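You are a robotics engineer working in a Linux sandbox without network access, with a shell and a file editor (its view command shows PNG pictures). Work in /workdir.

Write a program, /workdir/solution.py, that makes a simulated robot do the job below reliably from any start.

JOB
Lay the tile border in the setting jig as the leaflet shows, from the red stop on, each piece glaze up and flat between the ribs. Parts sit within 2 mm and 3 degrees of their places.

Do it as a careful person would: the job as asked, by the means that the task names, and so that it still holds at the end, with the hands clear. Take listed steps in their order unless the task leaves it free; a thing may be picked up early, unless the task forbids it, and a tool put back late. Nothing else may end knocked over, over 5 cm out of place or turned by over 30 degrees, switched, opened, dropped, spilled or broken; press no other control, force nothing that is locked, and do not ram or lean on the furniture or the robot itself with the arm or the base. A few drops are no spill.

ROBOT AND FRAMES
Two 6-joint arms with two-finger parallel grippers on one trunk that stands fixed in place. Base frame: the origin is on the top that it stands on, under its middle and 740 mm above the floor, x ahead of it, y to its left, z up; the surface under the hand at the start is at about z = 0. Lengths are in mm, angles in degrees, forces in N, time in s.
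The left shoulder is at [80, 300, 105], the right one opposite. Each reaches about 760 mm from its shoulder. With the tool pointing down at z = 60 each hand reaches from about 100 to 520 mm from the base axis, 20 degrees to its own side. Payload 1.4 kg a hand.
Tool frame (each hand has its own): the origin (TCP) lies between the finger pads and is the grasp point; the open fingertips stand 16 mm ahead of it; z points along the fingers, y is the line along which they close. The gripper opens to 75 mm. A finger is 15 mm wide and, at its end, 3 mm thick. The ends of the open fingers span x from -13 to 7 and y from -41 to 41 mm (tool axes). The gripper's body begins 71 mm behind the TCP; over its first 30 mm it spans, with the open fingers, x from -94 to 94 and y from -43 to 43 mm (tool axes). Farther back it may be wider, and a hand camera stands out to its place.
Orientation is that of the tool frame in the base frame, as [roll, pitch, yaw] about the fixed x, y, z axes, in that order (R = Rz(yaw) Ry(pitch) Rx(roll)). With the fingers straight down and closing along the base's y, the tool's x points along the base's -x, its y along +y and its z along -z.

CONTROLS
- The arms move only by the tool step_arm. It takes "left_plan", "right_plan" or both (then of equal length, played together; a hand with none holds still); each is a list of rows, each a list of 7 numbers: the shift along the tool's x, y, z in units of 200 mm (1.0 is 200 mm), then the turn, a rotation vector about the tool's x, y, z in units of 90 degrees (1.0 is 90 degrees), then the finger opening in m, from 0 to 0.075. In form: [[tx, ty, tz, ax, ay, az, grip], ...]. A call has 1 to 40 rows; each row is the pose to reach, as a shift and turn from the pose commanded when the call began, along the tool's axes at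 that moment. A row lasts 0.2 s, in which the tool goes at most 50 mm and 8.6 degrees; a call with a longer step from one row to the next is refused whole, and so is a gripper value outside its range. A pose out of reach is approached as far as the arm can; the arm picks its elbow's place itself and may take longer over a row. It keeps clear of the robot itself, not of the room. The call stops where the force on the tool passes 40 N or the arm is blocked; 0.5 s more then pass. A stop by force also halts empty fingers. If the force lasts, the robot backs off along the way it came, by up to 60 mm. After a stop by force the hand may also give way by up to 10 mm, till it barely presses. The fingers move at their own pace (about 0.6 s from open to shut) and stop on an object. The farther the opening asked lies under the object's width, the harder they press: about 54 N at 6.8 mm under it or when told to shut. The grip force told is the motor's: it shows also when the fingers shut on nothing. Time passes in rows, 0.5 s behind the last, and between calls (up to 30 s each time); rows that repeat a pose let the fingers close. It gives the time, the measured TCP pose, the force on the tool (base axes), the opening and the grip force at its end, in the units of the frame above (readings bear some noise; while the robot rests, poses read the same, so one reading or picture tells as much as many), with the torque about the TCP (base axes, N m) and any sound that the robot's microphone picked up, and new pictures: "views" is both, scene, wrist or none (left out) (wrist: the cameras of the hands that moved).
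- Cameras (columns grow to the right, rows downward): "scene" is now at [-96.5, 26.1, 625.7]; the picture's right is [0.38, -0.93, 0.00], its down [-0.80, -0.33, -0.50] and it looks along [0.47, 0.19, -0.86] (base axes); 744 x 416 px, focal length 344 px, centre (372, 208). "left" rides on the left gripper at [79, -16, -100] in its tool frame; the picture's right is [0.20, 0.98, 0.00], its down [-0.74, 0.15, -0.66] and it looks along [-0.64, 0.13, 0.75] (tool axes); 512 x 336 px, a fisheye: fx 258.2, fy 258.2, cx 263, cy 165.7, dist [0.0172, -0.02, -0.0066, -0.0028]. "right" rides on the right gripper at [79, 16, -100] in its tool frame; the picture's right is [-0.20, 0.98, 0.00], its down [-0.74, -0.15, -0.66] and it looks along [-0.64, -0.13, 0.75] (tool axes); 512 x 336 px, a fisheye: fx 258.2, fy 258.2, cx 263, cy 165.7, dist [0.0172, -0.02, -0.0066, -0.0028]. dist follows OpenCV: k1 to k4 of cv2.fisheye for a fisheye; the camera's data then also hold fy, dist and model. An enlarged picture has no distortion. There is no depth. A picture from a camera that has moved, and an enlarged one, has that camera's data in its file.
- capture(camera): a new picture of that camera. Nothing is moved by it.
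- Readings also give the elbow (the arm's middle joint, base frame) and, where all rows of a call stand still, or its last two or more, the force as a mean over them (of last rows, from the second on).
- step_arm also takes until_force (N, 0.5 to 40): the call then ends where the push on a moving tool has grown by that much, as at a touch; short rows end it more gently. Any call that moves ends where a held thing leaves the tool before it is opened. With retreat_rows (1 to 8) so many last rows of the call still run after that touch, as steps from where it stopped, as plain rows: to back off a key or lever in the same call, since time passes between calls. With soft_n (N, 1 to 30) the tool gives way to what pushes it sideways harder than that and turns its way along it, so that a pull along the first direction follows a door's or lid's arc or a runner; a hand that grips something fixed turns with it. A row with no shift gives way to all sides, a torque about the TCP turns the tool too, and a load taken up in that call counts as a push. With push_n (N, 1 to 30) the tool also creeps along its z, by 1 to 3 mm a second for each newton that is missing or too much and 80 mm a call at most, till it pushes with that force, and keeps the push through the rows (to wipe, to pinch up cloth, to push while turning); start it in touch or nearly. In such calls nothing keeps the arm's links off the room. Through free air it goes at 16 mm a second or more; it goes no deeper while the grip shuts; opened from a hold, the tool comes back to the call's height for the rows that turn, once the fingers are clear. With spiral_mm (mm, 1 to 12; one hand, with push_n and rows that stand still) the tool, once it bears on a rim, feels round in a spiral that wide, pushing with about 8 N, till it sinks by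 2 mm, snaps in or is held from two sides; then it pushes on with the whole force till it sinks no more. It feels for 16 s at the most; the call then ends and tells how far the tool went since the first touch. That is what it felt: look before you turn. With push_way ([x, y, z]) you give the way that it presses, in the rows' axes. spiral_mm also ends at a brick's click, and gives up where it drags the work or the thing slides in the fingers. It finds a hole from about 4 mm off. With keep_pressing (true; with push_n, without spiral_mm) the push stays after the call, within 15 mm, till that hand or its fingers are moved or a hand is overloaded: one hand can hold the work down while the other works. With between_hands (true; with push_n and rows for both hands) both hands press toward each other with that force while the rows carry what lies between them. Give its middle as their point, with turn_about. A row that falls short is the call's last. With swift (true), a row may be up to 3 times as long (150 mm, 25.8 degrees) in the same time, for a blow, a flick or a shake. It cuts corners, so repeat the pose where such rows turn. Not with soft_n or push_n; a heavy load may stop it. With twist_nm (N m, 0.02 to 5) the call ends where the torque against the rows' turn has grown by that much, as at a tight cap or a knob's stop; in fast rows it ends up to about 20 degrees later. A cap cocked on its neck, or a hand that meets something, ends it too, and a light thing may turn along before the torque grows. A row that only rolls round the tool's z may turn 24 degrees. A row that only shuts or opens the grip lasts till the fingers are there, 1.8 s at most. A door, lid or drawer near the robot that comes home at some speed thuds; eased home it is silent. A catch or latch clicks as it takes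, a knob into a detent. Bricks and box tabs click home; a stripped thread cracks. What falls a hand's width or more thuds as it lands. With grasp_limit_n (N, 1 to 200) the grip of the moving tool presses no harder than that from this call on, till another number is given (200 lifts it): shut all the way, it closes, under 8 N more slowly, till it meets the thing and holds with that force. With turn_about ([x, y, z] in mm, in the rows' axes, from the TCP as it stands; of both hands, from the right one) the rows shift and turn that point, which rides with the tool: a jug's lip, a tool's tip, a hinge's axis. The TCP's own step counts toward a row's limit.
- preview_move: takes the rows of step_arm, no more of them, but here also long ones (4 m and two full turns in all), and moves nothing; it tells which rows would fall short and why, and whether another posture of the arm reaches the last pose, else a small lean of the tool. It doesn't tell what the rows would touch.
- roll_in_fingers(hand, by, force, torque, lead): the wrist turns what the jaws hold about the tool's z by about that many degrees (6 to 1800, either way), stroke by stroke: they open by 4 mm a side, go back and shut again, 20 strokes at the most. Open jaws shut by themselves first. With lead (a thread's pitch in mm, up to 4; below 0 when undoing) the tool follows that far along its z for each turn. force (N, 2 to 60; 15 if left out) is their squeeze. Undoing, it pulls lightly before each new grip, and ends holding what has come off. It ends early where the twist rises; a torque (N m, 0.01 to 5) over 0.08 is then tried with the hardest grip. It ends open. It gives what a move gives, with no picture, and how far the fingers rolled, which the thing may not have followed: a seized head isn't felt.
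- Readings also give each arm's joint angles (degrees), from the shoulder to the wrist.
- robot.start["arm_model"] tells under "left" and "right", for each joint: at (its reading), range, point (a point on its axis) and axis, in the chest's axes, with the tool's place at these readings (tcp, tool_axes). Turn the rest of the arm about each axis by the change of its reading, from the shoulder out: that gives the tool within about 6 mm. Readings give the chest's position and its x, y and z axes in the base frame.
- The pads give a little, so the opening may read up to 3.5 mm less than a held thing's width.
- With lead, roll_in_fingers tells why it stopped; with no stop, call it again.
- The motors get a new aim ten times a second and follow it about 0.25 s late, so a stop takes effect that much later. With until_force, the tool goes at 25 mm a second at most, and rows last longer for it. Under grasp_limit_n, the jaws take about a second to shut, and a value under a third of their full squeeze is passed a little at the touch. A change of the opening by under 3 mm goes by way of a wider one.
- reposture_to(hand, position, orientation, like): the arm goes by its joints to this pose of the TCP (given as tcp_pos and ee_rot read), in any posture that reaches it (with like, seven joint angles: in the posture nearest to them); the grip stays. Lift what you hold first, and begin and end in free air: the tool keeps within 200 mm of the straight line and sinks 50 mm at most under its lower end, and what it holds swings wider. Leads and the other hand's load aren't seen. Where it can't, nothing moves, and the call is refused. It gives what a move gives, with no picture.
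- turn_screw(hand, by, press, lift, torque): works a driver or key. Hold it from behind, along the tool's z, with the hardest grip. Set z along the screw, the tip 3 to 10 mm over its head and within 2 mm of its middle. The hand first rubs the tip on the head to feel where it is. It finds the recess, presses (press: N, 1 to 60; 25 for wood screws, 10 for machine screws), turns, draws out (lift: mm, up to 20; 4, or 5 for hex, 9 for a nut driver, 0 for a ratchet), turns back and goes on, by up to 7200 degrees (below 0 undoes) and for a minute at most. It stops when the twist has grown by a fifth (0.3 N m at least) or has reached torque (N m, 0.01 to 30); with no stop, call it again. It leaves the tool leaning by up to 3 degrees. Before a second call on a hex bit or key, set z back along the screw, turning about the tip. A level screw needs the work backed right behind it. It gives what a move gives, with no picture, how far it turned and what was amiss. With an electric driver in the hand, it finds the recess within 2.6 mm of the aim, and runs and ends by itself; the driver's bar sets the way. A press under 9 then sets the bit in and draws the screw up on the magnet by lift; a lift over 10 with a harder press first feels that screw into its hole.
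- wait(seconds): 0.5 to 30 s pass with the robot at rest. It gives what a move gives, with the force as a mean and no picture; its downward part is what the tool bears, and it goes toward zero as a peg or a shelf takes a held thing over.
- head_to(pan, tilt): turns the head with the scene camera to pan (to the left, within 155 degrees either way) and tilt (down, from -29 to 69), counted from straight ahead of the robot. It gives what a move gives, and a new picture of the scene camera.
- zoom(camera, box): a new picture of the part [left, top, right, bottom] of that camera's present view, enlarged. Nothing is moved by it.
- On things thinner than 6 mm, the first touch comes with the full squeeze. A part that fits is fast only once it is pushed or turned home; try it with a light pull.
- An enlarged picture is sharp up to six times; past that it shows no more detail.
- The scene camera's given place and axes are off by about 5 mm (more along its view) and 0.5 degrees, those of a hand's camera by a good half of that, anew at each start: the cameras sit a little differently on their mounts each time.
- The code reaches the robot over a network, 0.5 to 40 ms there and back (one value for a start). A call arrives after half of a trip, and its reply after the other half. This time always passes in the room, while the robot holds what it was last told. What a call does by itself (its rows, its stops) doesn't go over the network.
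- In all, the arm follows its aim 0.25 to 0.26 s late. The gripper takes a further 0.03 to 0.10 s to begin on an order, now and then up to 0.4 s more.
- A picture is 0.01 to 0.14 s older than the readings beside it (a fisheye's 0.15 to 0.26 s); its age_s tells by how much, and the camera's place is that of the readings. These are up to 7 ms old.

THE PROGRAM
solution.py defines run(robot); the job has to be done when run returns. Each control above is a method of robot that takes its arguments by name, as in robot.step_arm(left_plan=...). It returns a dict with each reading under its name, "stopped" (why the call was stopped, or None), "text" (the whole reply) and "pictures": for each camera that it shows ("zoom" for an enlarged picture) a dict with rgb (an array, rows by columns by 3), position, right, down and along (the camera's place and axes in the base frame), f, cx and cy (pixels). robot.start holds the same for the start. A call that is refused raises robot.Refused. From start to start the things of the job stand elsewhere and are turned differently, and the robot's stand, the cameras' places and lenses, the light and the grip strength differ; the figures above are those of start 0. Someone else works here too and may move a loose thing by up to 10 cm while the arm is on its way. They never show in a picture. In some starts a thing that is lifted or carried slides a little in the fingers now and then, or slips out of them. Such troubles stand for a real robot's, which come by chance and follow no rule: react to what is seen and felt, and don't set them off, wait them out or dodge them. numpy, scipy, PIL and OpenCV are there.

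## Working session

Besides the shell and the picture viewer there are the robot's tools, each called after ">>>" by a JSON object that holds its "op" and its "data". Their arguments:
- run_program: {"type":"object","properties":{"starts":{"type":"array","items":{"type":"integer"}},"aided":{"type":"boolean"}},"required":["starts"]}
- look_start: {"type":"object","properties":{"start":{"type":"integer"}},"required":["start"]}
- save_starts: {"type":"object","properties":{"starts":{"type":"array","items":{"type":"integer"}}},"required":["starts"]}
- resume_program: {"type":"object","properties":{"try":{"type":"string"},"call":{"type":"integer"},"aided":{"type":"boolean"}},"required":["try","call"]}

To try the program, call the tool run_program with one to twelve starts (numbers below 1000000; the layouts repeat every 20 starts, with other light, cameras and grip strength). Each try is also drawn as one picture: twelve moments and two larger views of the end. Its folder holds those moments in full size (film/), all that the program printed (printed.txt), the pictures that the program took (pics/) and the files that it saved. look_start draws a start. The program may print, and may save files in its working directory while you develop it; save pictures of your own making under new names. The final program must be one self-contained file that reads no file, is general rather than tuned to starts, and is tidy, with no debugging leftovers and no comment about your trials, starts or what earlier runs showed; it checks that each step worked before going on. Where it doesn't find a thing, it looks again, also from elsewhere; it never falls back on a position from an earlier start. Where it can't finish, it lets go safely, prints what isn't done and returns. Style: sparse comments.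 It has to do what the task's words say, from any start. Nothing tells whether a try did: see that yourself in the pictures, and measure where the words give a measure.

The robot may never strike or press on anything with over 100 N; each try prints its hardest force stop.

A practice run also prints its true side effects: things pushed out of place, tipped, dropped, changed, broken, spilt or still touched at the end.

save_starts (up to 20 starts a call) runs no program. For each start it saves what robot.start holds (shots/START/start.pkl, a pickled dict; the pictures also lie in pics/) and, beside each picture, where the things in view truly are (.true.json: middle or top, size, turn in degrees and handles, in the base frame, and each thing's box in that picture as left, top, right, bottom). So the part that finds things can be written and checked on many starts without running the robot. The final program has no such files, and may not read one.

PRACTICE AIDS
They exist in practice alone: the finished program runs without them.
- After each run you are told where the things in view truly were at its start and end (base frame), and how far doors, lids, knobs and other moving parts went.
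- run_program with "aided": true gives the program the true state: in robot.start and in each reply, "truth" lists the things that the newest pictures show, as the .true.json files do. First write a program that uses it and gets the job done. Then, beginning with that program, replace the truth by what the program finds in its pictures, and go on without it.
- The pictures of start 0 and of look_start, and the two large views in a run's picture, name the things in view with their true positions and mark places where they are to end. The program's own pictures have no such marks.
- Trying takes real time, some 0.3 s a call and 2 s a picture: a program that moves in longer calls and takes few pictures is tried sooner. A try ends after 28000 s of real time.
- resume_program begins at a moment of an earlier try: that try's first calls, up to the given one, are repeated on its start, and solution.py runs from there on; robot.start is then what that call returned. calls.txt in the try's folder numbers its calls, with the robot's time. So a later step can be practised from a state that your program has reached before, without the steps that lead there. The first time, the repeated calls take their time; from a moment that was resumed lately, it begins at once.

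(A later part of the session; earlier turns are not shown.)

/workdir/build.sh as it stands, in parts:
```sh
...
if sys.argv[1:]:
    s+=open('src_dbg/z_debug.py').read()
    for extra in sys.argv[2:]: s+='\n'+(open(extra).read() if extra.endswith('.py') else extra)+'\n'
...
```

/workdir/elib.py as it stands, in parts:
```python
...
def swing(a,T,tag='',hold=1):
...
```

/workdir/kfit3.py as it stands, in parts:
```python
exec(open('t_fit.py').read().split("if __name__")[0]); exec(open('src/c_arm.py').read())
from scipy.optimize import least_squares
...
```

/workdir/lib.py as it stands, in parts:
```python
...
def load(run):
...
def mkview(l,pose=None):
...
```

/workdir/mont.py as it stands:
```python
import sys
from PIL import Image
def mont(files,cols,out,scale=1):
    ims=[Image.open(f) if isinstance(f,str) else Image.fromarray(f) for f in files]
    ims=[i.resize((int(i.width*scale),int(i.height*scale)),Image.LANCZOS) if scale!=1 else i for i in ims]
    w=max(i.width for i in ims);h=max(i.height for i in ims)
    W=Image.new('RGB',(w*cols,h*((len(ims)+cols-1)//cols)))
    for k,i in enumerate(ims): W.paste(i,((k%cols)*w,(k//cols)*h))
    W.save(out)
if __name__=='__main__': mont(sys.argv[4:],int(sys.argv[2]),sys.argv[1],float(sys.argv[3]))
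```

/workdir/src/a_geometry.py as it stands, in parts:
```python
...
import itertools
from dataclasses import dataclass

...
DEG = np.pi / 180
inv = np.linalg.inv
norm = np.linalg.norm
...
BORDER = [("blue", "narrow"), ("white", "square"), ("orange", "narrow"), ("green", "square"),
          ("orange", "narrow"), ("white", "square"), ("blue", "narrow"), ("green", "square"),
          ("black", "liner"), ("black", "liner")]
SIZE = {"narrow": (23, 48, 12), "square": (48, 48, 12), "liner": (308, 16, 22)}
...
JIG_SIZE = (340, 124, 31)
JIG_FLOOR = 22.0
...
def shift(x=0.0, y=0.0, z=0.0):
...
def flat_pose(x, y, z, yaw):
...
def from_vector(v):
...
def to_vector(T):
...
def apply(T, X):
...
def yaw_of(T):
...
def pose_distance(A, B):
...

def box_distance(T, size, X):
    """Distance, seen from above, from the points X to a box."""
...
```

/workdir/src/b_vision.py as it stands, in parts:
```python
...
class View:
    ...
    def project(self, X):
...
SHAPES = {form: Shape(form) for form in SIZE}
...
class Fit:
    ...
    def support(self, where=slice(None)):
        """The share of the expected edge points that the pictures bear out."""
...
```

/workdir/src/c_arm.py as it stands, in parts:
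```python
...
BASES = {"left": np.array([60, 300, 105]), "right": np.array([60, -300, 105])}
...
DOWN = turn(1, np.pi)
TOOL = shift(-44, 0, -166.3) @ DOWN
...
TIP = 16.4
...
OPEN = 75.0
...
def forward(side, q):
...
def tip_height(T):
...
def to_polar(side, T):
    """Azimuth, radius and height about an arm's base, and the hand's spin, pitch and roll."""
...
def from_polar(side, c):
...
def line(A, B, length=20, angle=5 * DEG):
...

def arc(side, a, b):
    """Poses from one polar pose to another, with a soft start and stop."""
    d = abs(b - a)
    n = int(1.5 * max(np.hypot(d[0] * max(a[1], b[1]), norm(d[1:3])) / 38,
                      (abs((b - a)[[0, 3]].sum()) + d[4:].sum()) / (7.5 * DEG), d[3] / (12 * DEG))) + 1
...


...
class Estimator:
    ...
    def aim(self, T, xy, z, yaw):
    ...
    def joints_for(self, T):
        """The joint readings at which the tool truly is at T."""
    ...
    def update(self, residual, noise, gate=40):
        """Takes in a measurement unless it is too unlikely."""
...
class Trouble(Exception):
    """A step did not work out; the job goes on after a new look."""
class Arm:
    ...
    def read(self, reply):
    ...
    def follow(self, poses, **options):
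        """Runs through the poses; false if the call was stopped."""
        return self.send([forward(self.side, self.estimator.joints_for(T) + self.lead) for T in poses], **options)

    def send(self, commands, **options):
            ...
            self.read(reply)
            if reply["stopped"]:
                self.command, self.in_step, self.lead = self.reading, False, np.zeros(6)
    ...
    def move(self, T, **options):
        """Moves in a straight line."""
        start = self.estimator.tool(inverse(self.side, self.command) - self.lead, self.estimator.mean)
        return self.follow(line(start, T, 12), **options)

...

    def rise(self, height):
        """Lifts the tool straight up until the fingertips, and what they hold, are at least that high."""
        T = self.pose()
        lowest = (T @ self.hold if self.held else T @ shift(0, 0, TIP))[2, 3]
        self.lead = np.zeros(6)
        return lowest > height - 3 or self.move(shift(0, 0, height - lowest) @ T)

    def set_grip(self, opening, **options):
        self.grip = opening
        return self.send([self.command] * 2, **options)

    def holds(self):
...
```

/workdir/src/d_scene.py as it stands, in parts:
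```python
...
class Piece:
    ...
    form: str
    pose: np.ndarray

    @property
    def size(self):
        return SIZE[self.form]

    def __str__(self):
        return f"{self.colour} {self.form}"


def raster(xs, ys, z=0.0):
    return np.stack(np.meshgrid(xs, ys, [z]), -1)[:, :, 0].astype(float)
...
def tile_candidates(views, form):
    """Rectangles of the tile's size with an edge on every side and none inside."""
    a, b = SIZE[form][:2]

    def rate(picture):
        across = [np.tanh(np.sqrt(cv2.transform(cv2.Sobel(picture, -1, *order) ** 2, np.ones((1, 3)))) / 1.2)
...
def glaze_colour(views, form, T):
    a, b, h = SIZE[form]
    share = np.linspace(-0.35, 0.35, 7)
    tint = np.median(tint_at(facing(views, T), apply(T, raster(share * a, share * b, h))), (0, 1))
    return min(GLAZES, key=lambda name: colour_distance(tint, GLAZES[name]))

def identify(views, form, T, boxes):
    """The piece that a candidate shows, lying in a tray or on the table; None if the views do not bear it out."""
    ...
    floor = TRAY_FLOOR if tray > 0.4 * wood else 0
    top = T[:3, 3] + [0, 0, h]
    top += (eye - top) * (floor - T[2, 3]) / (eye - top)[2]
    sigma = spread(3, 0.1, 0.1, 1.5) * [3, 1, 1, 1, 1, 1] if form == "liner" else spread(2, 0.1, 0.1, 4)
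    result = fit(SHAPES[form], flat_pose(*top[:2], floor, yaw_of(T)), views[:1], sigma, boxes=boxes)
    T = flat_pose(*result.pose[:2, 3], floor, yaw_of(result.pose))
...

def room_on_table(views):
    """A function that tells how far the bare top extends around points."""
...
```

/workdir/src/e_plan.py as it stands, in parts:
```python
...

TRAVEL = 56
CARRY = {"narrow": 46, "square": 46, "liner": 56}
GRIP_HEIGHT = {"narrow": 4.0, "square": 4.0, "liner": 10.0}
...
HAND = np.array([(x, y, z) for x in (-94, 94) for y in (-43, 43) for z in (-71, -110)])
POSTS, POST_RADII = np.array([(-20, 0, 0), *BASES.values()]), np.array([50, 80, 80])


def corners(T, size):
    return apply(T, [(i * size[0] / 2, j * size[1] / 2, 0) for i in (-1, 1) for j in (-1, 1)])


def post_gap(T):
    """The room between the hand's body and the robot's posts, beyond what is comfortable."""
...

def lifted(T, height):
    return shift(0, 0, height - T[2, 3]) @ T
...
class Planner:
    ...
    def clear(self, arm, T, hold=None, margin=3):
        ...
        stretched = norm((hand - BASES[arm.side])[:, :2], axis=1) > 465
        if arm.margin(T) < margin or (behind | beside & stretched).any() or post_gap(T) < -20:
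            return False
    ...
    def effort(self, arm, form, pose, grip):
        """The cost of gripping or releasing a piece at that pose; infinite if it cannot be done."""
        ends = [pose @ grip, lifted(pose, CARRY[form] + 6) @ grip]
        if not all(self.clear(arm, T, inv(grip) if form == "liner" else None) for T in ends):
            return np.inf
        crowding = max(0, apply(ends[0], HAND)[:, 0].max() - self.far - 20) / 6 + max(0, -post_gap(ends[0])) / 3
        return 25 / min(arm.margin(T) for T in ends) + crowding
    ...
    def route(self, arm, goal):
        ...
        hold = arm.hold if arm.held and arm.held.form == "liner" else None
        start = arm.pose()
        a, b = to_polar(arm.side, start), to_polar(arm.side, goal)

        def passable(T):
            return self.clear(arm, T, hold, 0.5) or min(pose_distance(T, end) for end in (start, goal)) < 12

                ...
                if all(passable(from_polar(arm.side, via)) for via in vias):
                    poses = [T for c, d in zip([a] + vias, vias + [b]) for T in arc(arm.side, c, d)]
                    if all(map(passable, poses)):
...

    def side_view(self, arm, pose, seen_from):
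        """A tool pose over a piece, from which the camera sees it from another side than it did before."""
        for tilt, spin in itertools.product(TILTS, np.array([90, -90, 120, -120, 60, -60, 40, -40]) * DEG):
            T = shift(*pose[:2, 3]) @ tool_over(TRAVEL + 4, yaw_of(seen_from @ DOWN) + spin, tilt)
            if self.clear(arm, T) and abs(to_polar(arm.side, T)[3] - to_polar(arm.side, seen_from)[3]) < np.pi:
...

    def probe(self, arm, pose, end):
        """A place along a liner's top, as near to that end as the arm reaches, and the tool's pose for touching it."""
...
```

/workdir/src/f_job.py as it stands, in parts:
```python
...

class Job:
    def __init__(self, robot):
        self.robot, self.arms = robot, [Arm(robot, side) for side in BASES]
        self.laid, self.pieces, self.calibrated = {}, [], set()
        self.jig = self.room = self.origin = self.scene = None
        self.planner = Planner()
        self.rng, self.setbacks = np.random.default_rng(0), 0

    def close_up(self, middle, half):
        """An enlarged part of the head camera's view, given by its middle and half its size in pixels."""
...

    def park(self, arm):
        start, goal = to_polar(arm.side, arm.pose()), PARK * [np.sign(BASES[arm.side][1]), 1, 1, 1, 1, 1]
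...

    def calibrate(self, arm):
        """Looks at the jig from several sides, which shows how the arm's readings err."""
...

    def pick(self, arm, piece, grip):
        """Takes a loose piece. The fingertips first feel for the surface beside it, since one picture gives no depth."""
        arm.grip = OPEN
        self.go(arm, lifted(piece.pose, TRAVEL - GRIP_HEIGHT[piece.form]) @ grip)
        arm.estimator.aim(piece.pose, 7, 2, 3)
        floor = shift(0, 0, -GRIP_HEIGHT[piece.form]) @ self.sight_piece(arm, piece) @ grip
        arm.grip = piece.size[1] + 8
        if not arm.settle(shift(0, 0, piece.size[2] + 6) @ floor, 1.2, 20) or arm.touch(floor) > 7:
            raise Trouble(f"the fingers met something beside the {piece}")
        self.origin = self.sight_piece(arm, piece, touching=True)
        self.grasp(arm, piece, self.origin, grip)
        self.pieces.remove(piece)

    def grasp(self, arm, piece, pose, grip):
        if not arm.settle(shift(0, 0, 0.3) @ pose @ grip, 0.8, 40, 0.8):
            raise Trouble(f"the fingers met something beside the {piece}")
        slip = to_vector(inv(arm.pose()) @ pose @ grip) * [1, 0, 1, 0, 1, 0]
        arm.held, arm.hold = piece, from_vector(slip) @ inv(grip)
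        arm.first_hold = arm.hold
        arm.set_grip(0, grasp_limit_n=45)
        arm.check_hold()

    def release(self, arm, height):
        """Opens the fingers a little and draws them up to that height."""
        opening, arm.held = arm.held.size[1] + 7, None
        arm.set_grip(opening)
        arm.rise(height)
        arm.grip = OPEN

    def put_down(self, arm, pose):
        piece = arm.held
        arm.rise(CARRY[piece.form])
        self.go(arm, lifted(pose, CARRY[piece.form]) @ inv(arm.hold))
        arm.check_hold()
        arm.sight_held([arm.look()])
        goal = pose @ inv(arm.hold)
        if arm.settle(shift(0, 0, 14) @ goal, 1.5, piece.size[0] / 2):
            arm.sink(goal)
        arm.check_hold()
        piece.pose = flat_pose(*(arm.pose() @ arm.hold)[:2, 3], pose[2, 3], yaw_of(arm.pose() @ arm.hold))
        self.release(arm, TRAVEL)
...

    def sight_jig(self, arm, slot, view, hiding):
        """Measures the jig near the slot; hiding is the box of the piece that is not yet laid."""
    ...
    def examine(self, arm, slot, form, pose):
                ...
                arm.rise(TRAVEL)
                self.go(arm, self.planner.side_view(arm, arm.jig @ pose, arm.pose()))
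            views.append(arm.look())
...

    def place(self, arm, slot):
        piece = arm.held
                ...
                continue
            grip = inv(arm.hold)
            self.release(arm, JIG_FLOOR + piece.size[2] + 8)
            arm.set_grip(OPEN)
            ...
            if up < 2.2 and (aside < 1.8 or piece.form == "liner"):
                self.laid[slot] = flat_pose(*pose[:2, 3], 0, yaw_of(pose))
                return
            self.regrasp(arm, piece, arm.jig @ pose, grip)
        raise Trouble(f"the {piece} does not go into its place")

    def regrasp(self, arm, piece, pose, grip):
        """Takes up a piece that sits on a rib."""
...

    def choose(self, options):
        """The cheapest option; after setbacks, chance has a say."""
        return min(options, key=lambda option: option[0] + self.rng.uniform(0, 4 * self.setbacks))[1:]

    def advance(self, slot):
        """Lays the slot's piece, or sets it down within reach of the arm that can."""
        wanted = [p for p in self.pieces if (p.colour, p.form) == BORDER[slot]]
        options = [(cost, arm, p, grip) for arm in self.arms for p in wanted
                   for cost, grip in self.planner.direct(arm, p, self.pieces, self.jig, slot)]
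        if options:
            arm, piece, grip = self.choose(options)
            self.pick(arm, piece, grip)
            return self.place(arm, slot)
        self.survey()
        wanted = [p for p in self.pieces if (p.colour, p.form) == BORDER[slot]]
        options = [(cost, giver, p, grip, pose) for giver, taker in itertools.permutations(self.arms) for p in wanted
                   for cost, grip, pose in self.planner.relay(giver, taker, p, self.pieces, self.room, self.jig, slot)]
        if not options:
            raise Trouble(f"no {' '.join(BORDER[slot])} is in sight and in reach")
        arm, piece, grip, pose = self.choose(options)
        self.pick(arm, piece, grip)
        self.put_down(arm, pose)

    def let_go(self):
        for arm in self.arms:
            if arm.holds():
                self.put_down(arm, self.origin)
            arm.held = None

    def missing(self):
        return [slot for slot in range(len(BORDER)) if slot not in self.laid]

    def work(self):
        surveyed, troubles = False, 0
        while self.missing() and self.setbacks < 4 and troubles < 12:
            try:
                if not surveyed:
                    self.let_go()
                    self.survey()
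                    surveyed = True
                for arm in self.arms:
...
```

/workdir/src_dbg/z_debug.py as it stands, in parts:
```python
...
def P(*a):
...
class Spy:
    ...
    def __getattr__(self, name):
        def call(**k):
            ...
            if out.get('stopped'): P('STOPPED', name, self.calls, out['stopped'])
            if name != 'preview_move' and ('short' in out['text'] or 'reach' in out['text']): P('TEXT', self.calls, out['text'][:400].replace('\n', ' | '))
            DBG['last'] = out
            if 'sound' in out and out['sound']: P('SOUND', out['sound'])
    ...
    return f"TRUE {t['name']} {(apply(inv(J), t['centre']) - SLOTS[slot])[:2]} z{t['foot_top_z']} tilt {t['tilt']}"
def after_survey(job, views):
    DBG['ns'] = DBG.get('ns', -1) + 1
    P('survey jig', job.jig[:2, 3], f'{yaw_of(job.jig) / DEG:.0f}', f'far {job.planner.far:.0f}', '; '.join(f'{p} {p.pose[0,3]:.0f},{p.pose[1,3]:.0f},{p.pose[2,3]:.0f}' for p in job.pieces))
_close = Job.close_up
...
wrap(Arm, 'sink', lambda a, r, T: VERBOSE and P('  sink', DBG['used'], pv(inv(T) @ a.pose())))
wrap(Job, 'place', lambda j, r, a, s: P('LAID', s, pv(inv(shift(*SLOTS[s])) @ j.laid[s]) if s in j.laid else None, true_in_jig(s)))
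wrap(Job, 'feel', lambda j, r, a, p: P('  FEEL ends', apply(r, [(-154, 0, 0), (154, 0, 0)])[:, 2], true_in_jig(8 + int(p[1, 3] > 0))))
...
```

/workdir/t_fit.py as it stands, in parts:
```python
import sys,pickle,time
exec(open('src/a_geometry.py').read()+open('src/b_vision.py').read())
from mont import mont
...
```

```bash
cd /workdir && tail -12 runs/018_start5/dbg.txt | cut -c1-200; cat > /tmp/t4.py <<'E'
exec(open('/workdir/lib.py').read())
L,F,S=load('018_start8'); print([t for t in L[max(L)]['truth']+S[-1]['truth'] if 'liner' in t['name']][:3])
ims=[]
for run in ('018_start5','018_start9'):
    L,F,S=load(run); S=[s for s in S if 'num' not in s]; V=[mkview(s) for s in S[-4:]]; balance(V); room=room_on_table(V)
    X=raster(np.arange(-40,480,2),np.arange(-500,500,2)); R=room(X.reshape(-1,3)).reshape(X.shape[:2])
    top=np.nan_to_num(np.exp(tint_at([V[1],V[3],V[0],V[2]],X)))*150
    im=np.clip(top,0,255).astype('uint8'); im[R>28,1]=255; im[(R>0)&(R<=28),2]=255
    ims.append(np.rot90(im,1)[:, ::-1].copy())
cv2.imwrite('v/a.jpg',cv2.resize(np.vstack(ims),None,fx=1.6,fy=1.6)[...,::-1])
E
python /tmp/t4.py
```

```text
[785] survey jig [322.99 190.71] 44 far 489 black liner 337,-303,0; white narrow 294,-50,4; grey square 397,594,4
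[785] TROUBLE no black liner is in sight and in reach call 461 pic 76
[803] survey jig [323.37 190.46] 44 far 489 black liner 337,-303,0; white narrow 294,-50,4; grey square 397,593,4
[819] survey jig [323.45 190.5 ] 44 far 489 black liner 337,-303,0; white narrow 294,-51,4; grey square 398,593,4
[819] TROUBLE no black liner is in sight and in reach call 473 pic 76
[836] survey jig [322.45 189.85] 44 far 489 black liner 336,-303,0; white narrow 293,-50,4; grey square 396,592,4
[852] survey jig [323.53 190.12] 44 far 489 black liner 337,-304,0; white narrow 294,-51,4; grey square 398,593,4
[852] TROUBLE no black liner is in sight and in reach call 485 pic 76
[870] survey jig [324.22 190.92] 44 far 490 black liner 339,-304,0; white narrow 295,-51,4; grey square 398,594,4
[886] survey jig [322.65 189.77] 44 far 490 black liner 336,-303,0; white narrow 293,-51,4; grey square 397,592,4
[886] TROUBLE no black liner is in sight and in reach call 497 pic 76
[886] calls 497 looks 76 real 1509 cpu 167
[{'name': 'black pencil liner', 'centre': [299.0, -6.0, 31.0], 'size': [308.0, 16.0, 22.0], 'yaw': 17.0, 'tilt': 92, 'foot_top_z': [5.0, 56.0]}, {'name': 'black pencil liner', 'centre': [382.0, -214.0, 15.0], 'size': [308.0, 16.0, 22.0], 'yaw': 2.0, 'tilt': 0, 'foot_top_z': [4.0, 26.0]}, {'name': 'black pencil liner', 'centre': [299.0, -6.0, 31.0], 'size': [308.0, 16.0, 22.0], 'yaw': 17.0, 'tilt': 92, 'foot_top_z': [5.0, 56.0]}]
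```

View /workdir/v/a.jpg

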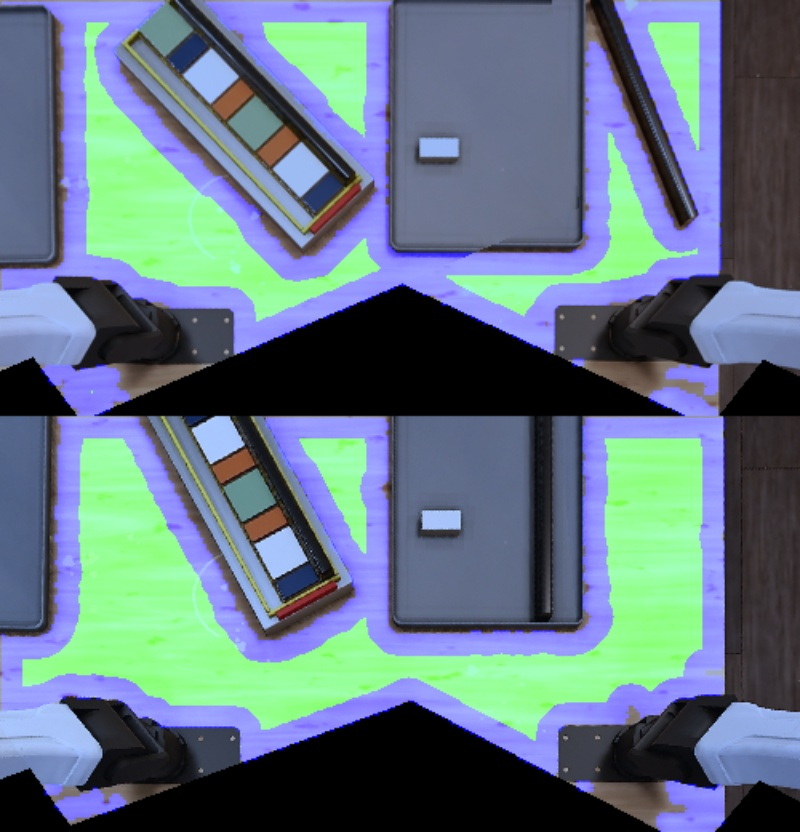

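```bash
cd /workdir && cp -r src /tmp/src_018 && cat > /tmp/e6.py <<'E'
exec(open('/workdir/sub.py').read())
# arm
sub('src/c_arm.py','''def arc(side, a, b):''','''def arc(side, a, b, pace):''','''    n = int(1.5 * max(''','''    n = int(1.5 / pace * max(''',
'''            if reply["stopped"]:''','''            if reply["stopped"] or "out of reach" in reply["text"]:''',
'''false if the call was stopped."""''','''false if the arm was stopped or fell short."""''')
between('src/c_arm.py','    def rise(self','    def set_grip','''    def rise(self, height):
        """Lifts the tool straight up until the fingertips, and what they hold, are at least that high."""
        self.resume()
        T = self.pose()
        lowest = corners(T @ self.hold, self.held.size)[:, 2].min() if self.held else tip_height(T)
        if lowest < height - 3:
            self.lead, goal = np.zeros(6), shift(0, 0, height - lowest) @ T
            if self.move(goal) and self.held:
                self.settle(goal, 4, 0, 3)

''')
sub('src/c_arm.py','''        """Moves in a straight line."""
''','''        """Moves in a straight line."""
        self.resume()
''','''        self.grip = opening
        return''','''        self.resume()
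        self.grip = opening
        return''')
sub('src/e_plan.py','''def corners(T, size):
    return apply(T, [(i * size[0] / 2, j * size[1] / 2, 0) for i in (-1, 1) for j in (-1, 1)])


''','')
sub('src/a_geometry.py','def box_distance(','''def corners(T, size):
    return apply(T, [(i * size[0] / 2, j * size[1] / 2, 0) for i in (-1, 1) for j in (-1, 1)])


def box_distance(''')
# plan
between('src/e_plan.py','def post_gap(T)','def lifted(','''def post_gap(arm, T):
    """The room that the hand's camera and the wrist have left before they are too near to the robot's posts."""
    parts = apply(T, [arm.estimator.nominal_camera[:3, 3] + [6, 0, 0], inv(TOOL)[:3, 3]])
    return (norm((parts[:, None] - POSTS)[..., :2], axis=-1) - POST_RADII - [[0], [45]]).min()


''')
sub('src/e_plan.py','or post_gap(T) < -20:','or post_gap(arm, T) < margin:','max(0, -post_gap(ends[0])) / 3','max(0, 25 - post_gap(arm, ends[0])) / 5',
'np.array([50, 80, 80])','np.array([60, 80, 80])','self.clear(arm, T, hold, 0.5)','self.clear(arm, T, hold, 2)',
'for T in arc(arm.side, c, d)]','for T in arc(arm.side, c, d, pace)]',
'''        start = arm.pose()
''','''        start, pace = arm.pose(), 0.6 if arm.held else 1
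''',
'lifted(pose, CARRY[form] + 6) @ grip]','lifted(pose, max(CARRY[form] + 6, pose[2, 3] + 35)) @ grip]',
'''    def side_view(self, arm, pose, seen_from):
        """A tool pose over a piece, from which the camera sees it from another side than it did before."""
''','''    def side_view(self, arm, pose, height):
        """A tool pose over a piece, from which the camera sees it from another side than it does now."""
        seen_from = arm.pose()
''','tool_over(TRAVEL + 4, yaw','tool_over(height, yaw',
'''TRAVEL = 56
''','''TRAVEL, HIGH = 56, 95
''',
'''    def probe(self''','''    def top_view(self, arm, pose, grip, height):
        """A tool pose over a piece, turned as for the grip."""
        for tilt in TILTS:
            T = shift(*pose[:2, 3]) @ tool_over(height, yaw_of(pose @ grip @ DOWN), tilt)
            if self.clear(arm, T):
                return T
        raise Trouble("the piece cannot be seen from above")

    def probe(self''')
# scene
sub('src/d_scene.py','''    pose: np.ndarray

    @property
    def size(self):
        return SIZE[self.form]
''','''    pose: np.ndarray
    askew: bool = False

    @property
    def size(self):
        return SIZE[self.form]

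    @property
    def kind(self):
        return self.colour, self.form
''','''    top = T[:3, 3] + [0, 0, h]
    top += (eye - top) * (floor - T[2, 3]) / (eye - top)[2]
''','','''flat_pose(*top[:2], floor, yaw_of(T)), views[:1]''','''along_ray(T, form, eye, floor), views[:1]''',
'''def identify(views''','''def along_ray(T, form, eye, height):
    """The pose at another height in which a piece's top shows to the eye at the same place."""
    ray = eye - apply(T, (0, 0, SIZE[form][2]))
    return shift(*ray * (height - T[2, 3]) / ray[2]) @ T


def identify(views''','''    a, b, h = SIZE[form]
    views = facing(views, T)
    eye''','''    a, b = SIZE[form][:2]
    views = facing(views, T)
    eye''',
'''def room_on_table(''','''def find_strays(views, kind, jig, known):
    """Rough poses of pieces of that kind that are none of the known ones: they lean on something, or lie on the jig."""
    colour, form = kind
    strays = []
    for _, _, T in liner_candidates(views) if form == "liner" else tile_candidates(views, form):
        eye = facing(views, T)[0].pose[:3, 3]
        twins = [along_ray(p.pose, form, eye, T[2, 3]) for p in known + strays if p.kind == kind]
        if form != "liner" and glaze_colour(views, form, T) != colour or any(
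                box_distance(twin, SIZE[form], corners(T, np.multiply(SIZE[form], 0.5))).max() < 3 for twin in twins):
            continue
        high = along_ray(T, form, eye, JIG_FLOOR + 6)
        pose = high if box_distance(jig, JIG_SIZE, high[:3, 3]) == 0 else along_ray(T, form, eye, 10)
        strays.append(Piece(colour, form, pose, askew=True))
    return strays


def room_on_table(''')
# job
between('src/f_job.py','class Job:','    def close_up','''class Job:
    def __init__(self, robot):
        self.robot, self.arms, self.planner = robot, [Arm(robot, side) for side in BASES], Planner()
        self.laid, self.pieces, self.calibrated, self.doubts = {}, [], set(), []
        self.jig = self.room = self.origin = self.scene = None
        self.rng, self.setbacks, self.fresh = np.random.default_rng(0), 0, False

''')
between('src/f_job.py','    def park(self','    def calibrate(','''    def swing(self, arm, goal):
        for _ in range(2):
            arm.resume()
            if arm.follow(self.planner.route(arm, goal)):
                return
            if arm.held:
                arm.check_hold()
        raise Trouble("the hand met something on its way")

    def park(self, arm):
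        goal = PARK * [np.sign(BASES[arm.side][1]), 1, 1, 1, 1, 1]
        if abs(to_polar(arm.side, arm.pose())[0] - goal[0]) > 10 * DEG:
            arm.rise(HIGH if arm.margin(lifted(arm.pose(), HIGH + TIP)) > 2 else TRAVEL)
            self.swing(arm, from_polar(arm.side, goal))

    def go(self, arm, goal):
        """Swings the hand to the goal while the other arm stands aside."""
        for other in self.arms:
            if other is not arm:
                self.park(other)
        self.swing(arm, goal)

    def everything(self):
        return self.pieces + [Piece(*BORDER[slot], self.jig @ T) for slot, T in self.laid.items()]

    def survey(self):
        for arm in self.arms:
            self.park(arm)
        views, aside = [], self.rng.uniform(-3, 3, 2) * min(self.setbacks, 2)
        for pan, middles in ((24, [(290, 510), (290, 170)]), (-24, [(290, -510), (290, -170), (110, 0)])):
            self.turn_head(pan + aside[0], 55 + aside[1])
            half = np.array(self.scene.rgb.shape[1::-1]) / 2 * self.scene.f / 700
            views += [self.close_up(self.scene.project((*middle, 10)), half) for middle in middles]
        balance(views)
        jig = find_jig(views, self.laid)
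        if jig is None:
            raise Trouble("the jig is not in sight")
        if self.jig is None or pose_distance(self.jig, jig) > 5:
            for arm in self.arms:
                arm.jig = None
        self.jig, self.pieces, self.room, self.fresh = jig, find_pieces(views, jig), room_on_table(views), True
        for piece in self.pieces:
            piece.askew = self.failures_at(piece) in (1, 2)
        for kind in [BORDER[slot] for slot in self.missing()[:1]]:
            if sum(p.kind == kind for p in self.everything()) < BORDER.count(kind):
                self.pieces += [p for p in find_strays(views, kind, jig, self.everything()) if self.failures_at(p) < 3][:1]
        self.planner.include(np.vstack([corners(p.pose, p.size) for p in self.pieces] + [corners(jig, JIG_SIZE)]))

    def failures_at(self, piece):
        return sum(norm(place - piece.pose[:2, 3]) < 20 for place in self.doubts)

''')
between('src/f_job.py','    def pick(self','    def sight_jig(','''    def pick(self, arm, piece, grip):
        """Takes a loose piece. The fingertips first feel for the surface beside it, since one picture gives no depth."""
        self.go(arm, lifted(piece.pose, TRAVEL - GRIP_HEIGHT[piece.form]) @ grip)
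        arm.estimator.aim(piece.pose, 7, 2, 3)
        floor = shift(0, 0, -GRIP_HEIGHT[piece.form]) @ self.sight_piece(arm, piece) @ grip
        arm.grip = piece.size[1] + 8
        if not arm.settle(shift(0, 0, piece.size[2] + 6) @ floor, 1.2, 20) or arm.touch(floor) > 7:
            raise Trouble(f"the fingers met something beside the {piece}")
        self.origin = self.sight_piece(arm, piece, touching=True)
        self.grasp(arm, piece, self.origin, grip)

    def locate(self, arm, piece, grip):
        """The pose of a piece that lies askew, from two sides; the head camera has told the ray that it lies on."""
        self.go(arm, self.planner.top_view(arm, piece.pose, grip, HIGH))
        views = [arm.look()]
        self.go(arm, self.planner.side_view(arm, piece.pose, HIGH))
        views.append(arm.look())
        offset = np.zeros(3) if arm.jig is None else (arm.jig - self.jig)[:3, 3]
        sigma = np.array([6, 4, 4, 0.05, 0.07, 0.03] if piece.form == "liner" else [4, 4, 4, 0.17, 0.17, 0.1])
        fits = [fit(SHAPES[piece.form], shift(*offset) @ along_ray(piece.pose, piece.form, self.scene.pose[:3, 3], height),
                    views, sigma, search=3) for height in range(2, 44, 6)]
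        best = max(fits, key=Fit.support)
        if best.support() < 0.6:
            raise Trouble(f"the {piece} cannot be made out")
        return best.pose

    def take_up(self, arm, piece, pose, grip):
        """Takes a piece whose pose has been measured, with the hand leaning as the piece does."""
        self.go(arm, lifted(pose, max(pose[2, 3] + 30, TRAVEL)) @ grip)
        arm.grip = piece.size[1] + 10
        arm.settle(pose @ shift(0, 0, piece.size[2] + 3 - GRIP_HEIGHT[piece.form]) @ grip, 1.2, 20)
        self.grasp(arm, piece, pose, grip)

    def grasp(self, arm, piece, pose, grip):
        if not arm.settle(shift(0, 0, 0.3) @ pose @ grip, 0.8, 40, 0.8):
            raise Trouble(f"the fingers met something beside the {piece}")
        slip = to_vector(inv(arm.pose()) @ pose @ grip) * [1, 0, 1, 0, 1, 0]
        arm.held, arm.hold = piece, from_vector(slip) @ inv(grip)
        arm.first_hold = arm.hold
        arm.set_grip(0, grasp_limit_n=45)
        if not arm.holds():
            self.release(arm, TRAVEL, 12)
            raise Trouble(f"the {piece} did not come between the fingers")

    def release(self, arm, height, gap=7):
        """Opens the fingers a little and draws them up to that height."""
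        opening, arm.held = min(max(arm.opening, arm.held.size[1]) + gap, OPEN), None
        arm.set_grip(opening)
        arm.rise(height)
        arm.grip = OPEN

    def put_down(self, arm, pose):
        piece = arm.held
        arm.rise(CARRY[piece.form])
        arm.check_hold()
        self.go(arm, lifted(pose, CARRY[piece.form]) @ inv(arm.hold))
        arm.check_hold()
        if piece.form != "liner":
            with suppress(Trouble):
                arm.sight_held([arm.look()])
        goal = pose @ inv(arm.hold)
        if arm.settle(shift(0, 0, 12) @ goal, 1.5, piece.size[0] / 2):
            arm.sink(shift(0, 0, -1) @ goal)
        arm.check_hold()
        piece.pose, piece.askew = flat_pose(*(arm.pose() @ arm.hold)[:2, 3], pose[2, 3], yaw_of(arm.pose() @ arm.hold)), False
        self.release(arm, TRAVEL)

''')
sub('src/f_job.py','self.planner.side_view(arm, arm.jig @ pose, arm.pose())','self.planner.side_view(arm, arm.jig @ pose, TRAVEL + 4)',
'''            grip = inv(arm.hold)
            self.release(arm, JIG''','''            self.release(arm, JIG''',
'def place(self, arm, slot):','def place(self, arm, slot, grip):',
'''                self.laid[slot] = flat_pose(*pose[:2, 3], 0, yaw_of(pose))
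                return
            self.regrasp(arm, piece, arm.jig @ pose, grip)''','''                self.laid[slot] = flat_pose(*pose[:2, 3], 0, yaw_of(pose))
                return self.pieces.remove(piece)
            shallow = max(0, FINGER_FLOOR[piece.form] - GRIP_HEIGHT[piece.form] - pose[2, 3])
            self.take_up(arm, piece, arm.jig @ pose, shift(0, 0, shallow) @ grip)''')
between('src/f_job.py','    def regrasp(self',None,'''    def choose(self, options):
        """The cheapest option; after setbacks, chance has a say."""
        _, arm, piece, *rest = min(options, key=lambda option: option[0] + self.rng.uniform(0, 3 * self.setbacks))
        self.doubts.append(piece.pose[:2, 3])
        arm.grip, self.fresh = OPEN, False
        return arm, piece, *rest

    def advance(self, slot):
        """Lays the slot's piece, or sets it down flat and within reach of an arm that can."""
        planner, others = self.planner, self.everything()
        wanted = [p for p in self.pieces if p.kind == BORDER[slot]]
        wanted = [p for p in wanted if p.askew] or wanted
        options = [(cost, arm, p, grip) for arm in self.arms for p in wanted if not p.askew
                   for cost, grip in planner.direct(arm, p, others, self.jig, slot)]
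        if options:
            arm, piece, grip = self.choose(options)
            self.pick(arm, piece, grip)
            return self.place(arm, slot, grip)
        if not self.fresh:
            return self.survey()
        options = [(cost, giver, p, grip, spot) for giver, taker in itertools.product(self.arms, repeat=2) for p in wanted
                   for cost, grip, spot in planner.relay(giver, taker, p, others, self.room, self.jig, slot)]
        if not options:
            raise Trouble(f"no {' '.join(BORDER[slot])} is in sight and in reach")
        arm, piece, grip, spot = self.choose(options)
        if piece.askew:
            piece.pose, self.origin = self.locate(arm, piece, grip), spot
            grips = [(cost + planner.effort(arm, piece.form, spot, g), g) for cost, g in planner.grips(arm, piece, others)]
            cost, grip = min(grips, key=lambda option: option[0], default=(np.inf, None))
            if cost == np.inf:
                raise Trouble(f"the {piece} is out of reach")
            self.take_up(arm, piece, piece.pose, grip)
            arm.rise(piece.pose[2, 3] + 25)
        else:
            self.pick(arm, piece, grip)
        self.put_down(arm, spot)
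        self.doubts = []

    def let_go(self):
        for arm in self.arms:
            if arm.holds():
                self.put_down(arm, self.origin)
            arm.held = None

    def missing(self):
        return [slot for slot in range(len(BORDER)) if slot not in self.laid]

    def fill(self, slot):
        """Works on a slot, with a new look after each setback; true if its piece got laid."""
        self.setbacks, self.doubts, unsure = 0, [], self.jig is None
        for _ in range(14):
            try:
                if unsure:
                    self.let_go()
                    self.survey()
                    unsure = False
                for arm in self.arms:
                    if arm not in self.calibrated:
                        self.calibrate(arm)
                self.advance(slot)
            except Trouble as trouble:
                print(f"Looking again: {trouble}.")
                unsure, self.setbacks = True, self.setbacks + 1
            if slot in self.laid or self.setbacks == 7:
                break
        return slot in self.laid

    def finish(self):
        """Empties the hands, where they stand if there is no other way, and moves them aside."""
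        with suppress(Trouble):
            self.let_go()
        for arm in self.arms:
            if arm.holds():
                arm.sink(shift(0, 0, -(arm.pose() @ arm.hold)[2, 3]) @ arm.pose())
                self.release(arm, HIGH)
            arm.held = None
            with suppress(Trouble):
                self.park(arm)


def run(robot):
    job = Job(robot)
    for slot in range(len(BORDER)):
        if not job.fill(slot):
            break
    job.finish()
    missing = [f"{slot + 1} ({' '.join(BORDER[slot])})" for slot in job.missing()]
    print(f"Not laid: pieces {', '.join(missing)}." if missing else "The border is laid.")
''')
sub('src/a_geometry.py','from dataclasses','from contextlib import suppress\nfrom dataclasses')
sub('src_dbg/z_debug.py',"wrap(Job, 'place', lambda j, r, a, s: P(","wrap(Job, 'locate', lambda j, r, a, p, g: P('  LOCATE', pv(r), 'rough', p.pose[:3, 3], near_truth(r)), lambda j, a, p, g: P(f\"RETRIEVE call {DBG['calls']}\", a.side, p, p.pose[:3, 3]))\nwrap(Job, 'place', lambda j, r, a, s, g: P(",
"def after_survey(","""def near_truth(T):
    C = [t for t in DBG['truth'] if t['name'].endswith(('tile', 'liner'))]
    t = min(C, key=lambda t: norm(T[:3, 3] + [0, 0, 6] - t['centre'])) if C else None
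    return t and f"TRUE {t['name']} {t['centre']} yaw {t['yaw']} tilt {t['tilt']} z {t['foot_top_z']}"
def after_survey(""",
"f'{p} {p.pose[0,3]:.0f}","f'{\"ASKEW \" * int(p.askew)}{p} {p.pose[0,3]:.0f}",
"for p in job.pieces))","for p in sorted(job.pieces, key=lambda p: not p.askew)))\n    odd = {t['name']: t for s in DBG['scene'][-5:] for t in s['truth'] if t['name'].endswith(('tile', 'liner')) and (t['tilt'] > 1 or t['foot_top_z'][0] not in (0, 4, 22))}\n    for t in odd.values(): P('  ODD', t['name'], t['centre'], 'yaw', t['yaw'], 'tilt', t['tilt'], t['foot_top_z'])",
"P('TEXT', self.calls, out['text'][:400].replace('\\n', ' | '))","P('TEXT', self.calls, [l for l in out['text'].split('\\n') if 'reach' in l or 'short' in l])")
E
python /tmp/e6.py; cat > src_dbg/inject.py <<'E'
# dev only: lets pieces fall in mid-swing
_route = Planner.route
IRNG = np.random.default_rng(int(time.time() * 1000) % 100000)
_follow = Arm.follow
def follow(self, poses, **k):
    if self.held and len(poses) > 12 and DBG.get('drop_slot') != DBG.get('slot') and IRNG.random() < DROP[self.held.form] and not k:
        DBG['drop_slot'] = DBG.get('slot')
        n = int(len(poses) * IRNG.uniform(0.25, 0.85))
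        cmds = [forward(self.side, self.estimator.joints_for(T) + self.lead) for T in poses[:n + 3]]
        if n > 12 and not self.send(cmds[:n - 10]): return False
        cmds = cmds[n - 10 if n > 12 else 0:]
        rows = [to_vector(inv(self.command) @ T) / np.repeat([200, 90 * DEG], 3) for T in cmds]
        g = [0] * (len(rows) - 3) + [(self.held.size[1] + 5) / 1000] * 3
        self.read(self.robot.step_arm(**{self.side + '_plan': [[*map(float, r), x] for r, x in zip(rows, g)]}))
        self.in_step = False; self.resume(); self.rise(80); self.set_grip(0)
        P('INJECTED DROP', self.held, self.pose()[:3, 3])
        return False
    return _follow(self, poses, **k)
Arm.follow = follow
wrap(Job, 'fill', None, lambda j, s: DBG.update(slot=s))
E
./build.sh dbg && python t_plan.py 0 5 6 17 | cut -c1-200
```

```text
0 2s [6, 6] l2t0/23 l2t0/26 l3t0/22 l2t0/33 l8t16/20 l4t0/29 l5t8/13 l4t0/69 l6t8/31 l15t24/33
5 8s [6, 6] l2t0/77 l3t0/45 l3t8/49 l2t0/76 l13t24/45 l5t8/31 l6t8/44 l4t8/28 l10t16/22 Fr6(110,0)/30,42
6 2s [6, 6] r8t16/35 r3t8/26 r3t8/13 r3t8/35 r6t16/25 r11t24/37 r3t0/23 r5t0/66 r5t8/24 r6t8/24
17 6s [6, 6] l4t0/30 l4t0/38 l4t0/28 l4t0/24 l12t24/29 l4t0/21 l6t0/47 l8t16/36 l13t8/60 Fr5(110,0)/32,27
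```

```bash
cd /workdir && wc -l src/*.py src_dbg/*.py && cat build.sh && ls runs | tail -30
```

```text
   97 src/a_geometry.py
  249 src/b_vision.py
  360 src/c_arm.py
  230 src/d_scene.py
  176 src/e_plan.py
  383 src/f_job.py
   20 src_dbg/inject.py
  111 src_dbg/z_debug.py
 1626 total
#!/bin/bash
cd /workdir
python - "$@" <<'P'
import sys,glob
s='\n\n'.join(open(f).read().rstrip('\n')+'\n' for f in sorted(glob.glob('src/*.py')))
if sys.argv[1:]:
    s+=open('src_dbg/z_debug.py').read()
    for extra in sys.argv[2:]: s+='\n'+(open(extra).read() if extra.endswith('.py') else extra)+'\n'
open('solution.py','w').write(s); compile(s,'solution.py','exec')
P
010_start12
010_start13
010_start16
010_start19
010_start2
010_start6
011_start3
011_start4
012_start4
013_start4
014_start4
015_start0
016_start0
016_start6
016_start9
017_start0
017_start9
018_start1
018_start12
018_start14
018_start17
018_start2
018_start3
018_start5
018_start6
018_start8
018_start9
019_start0
019_start17
019_start5
```

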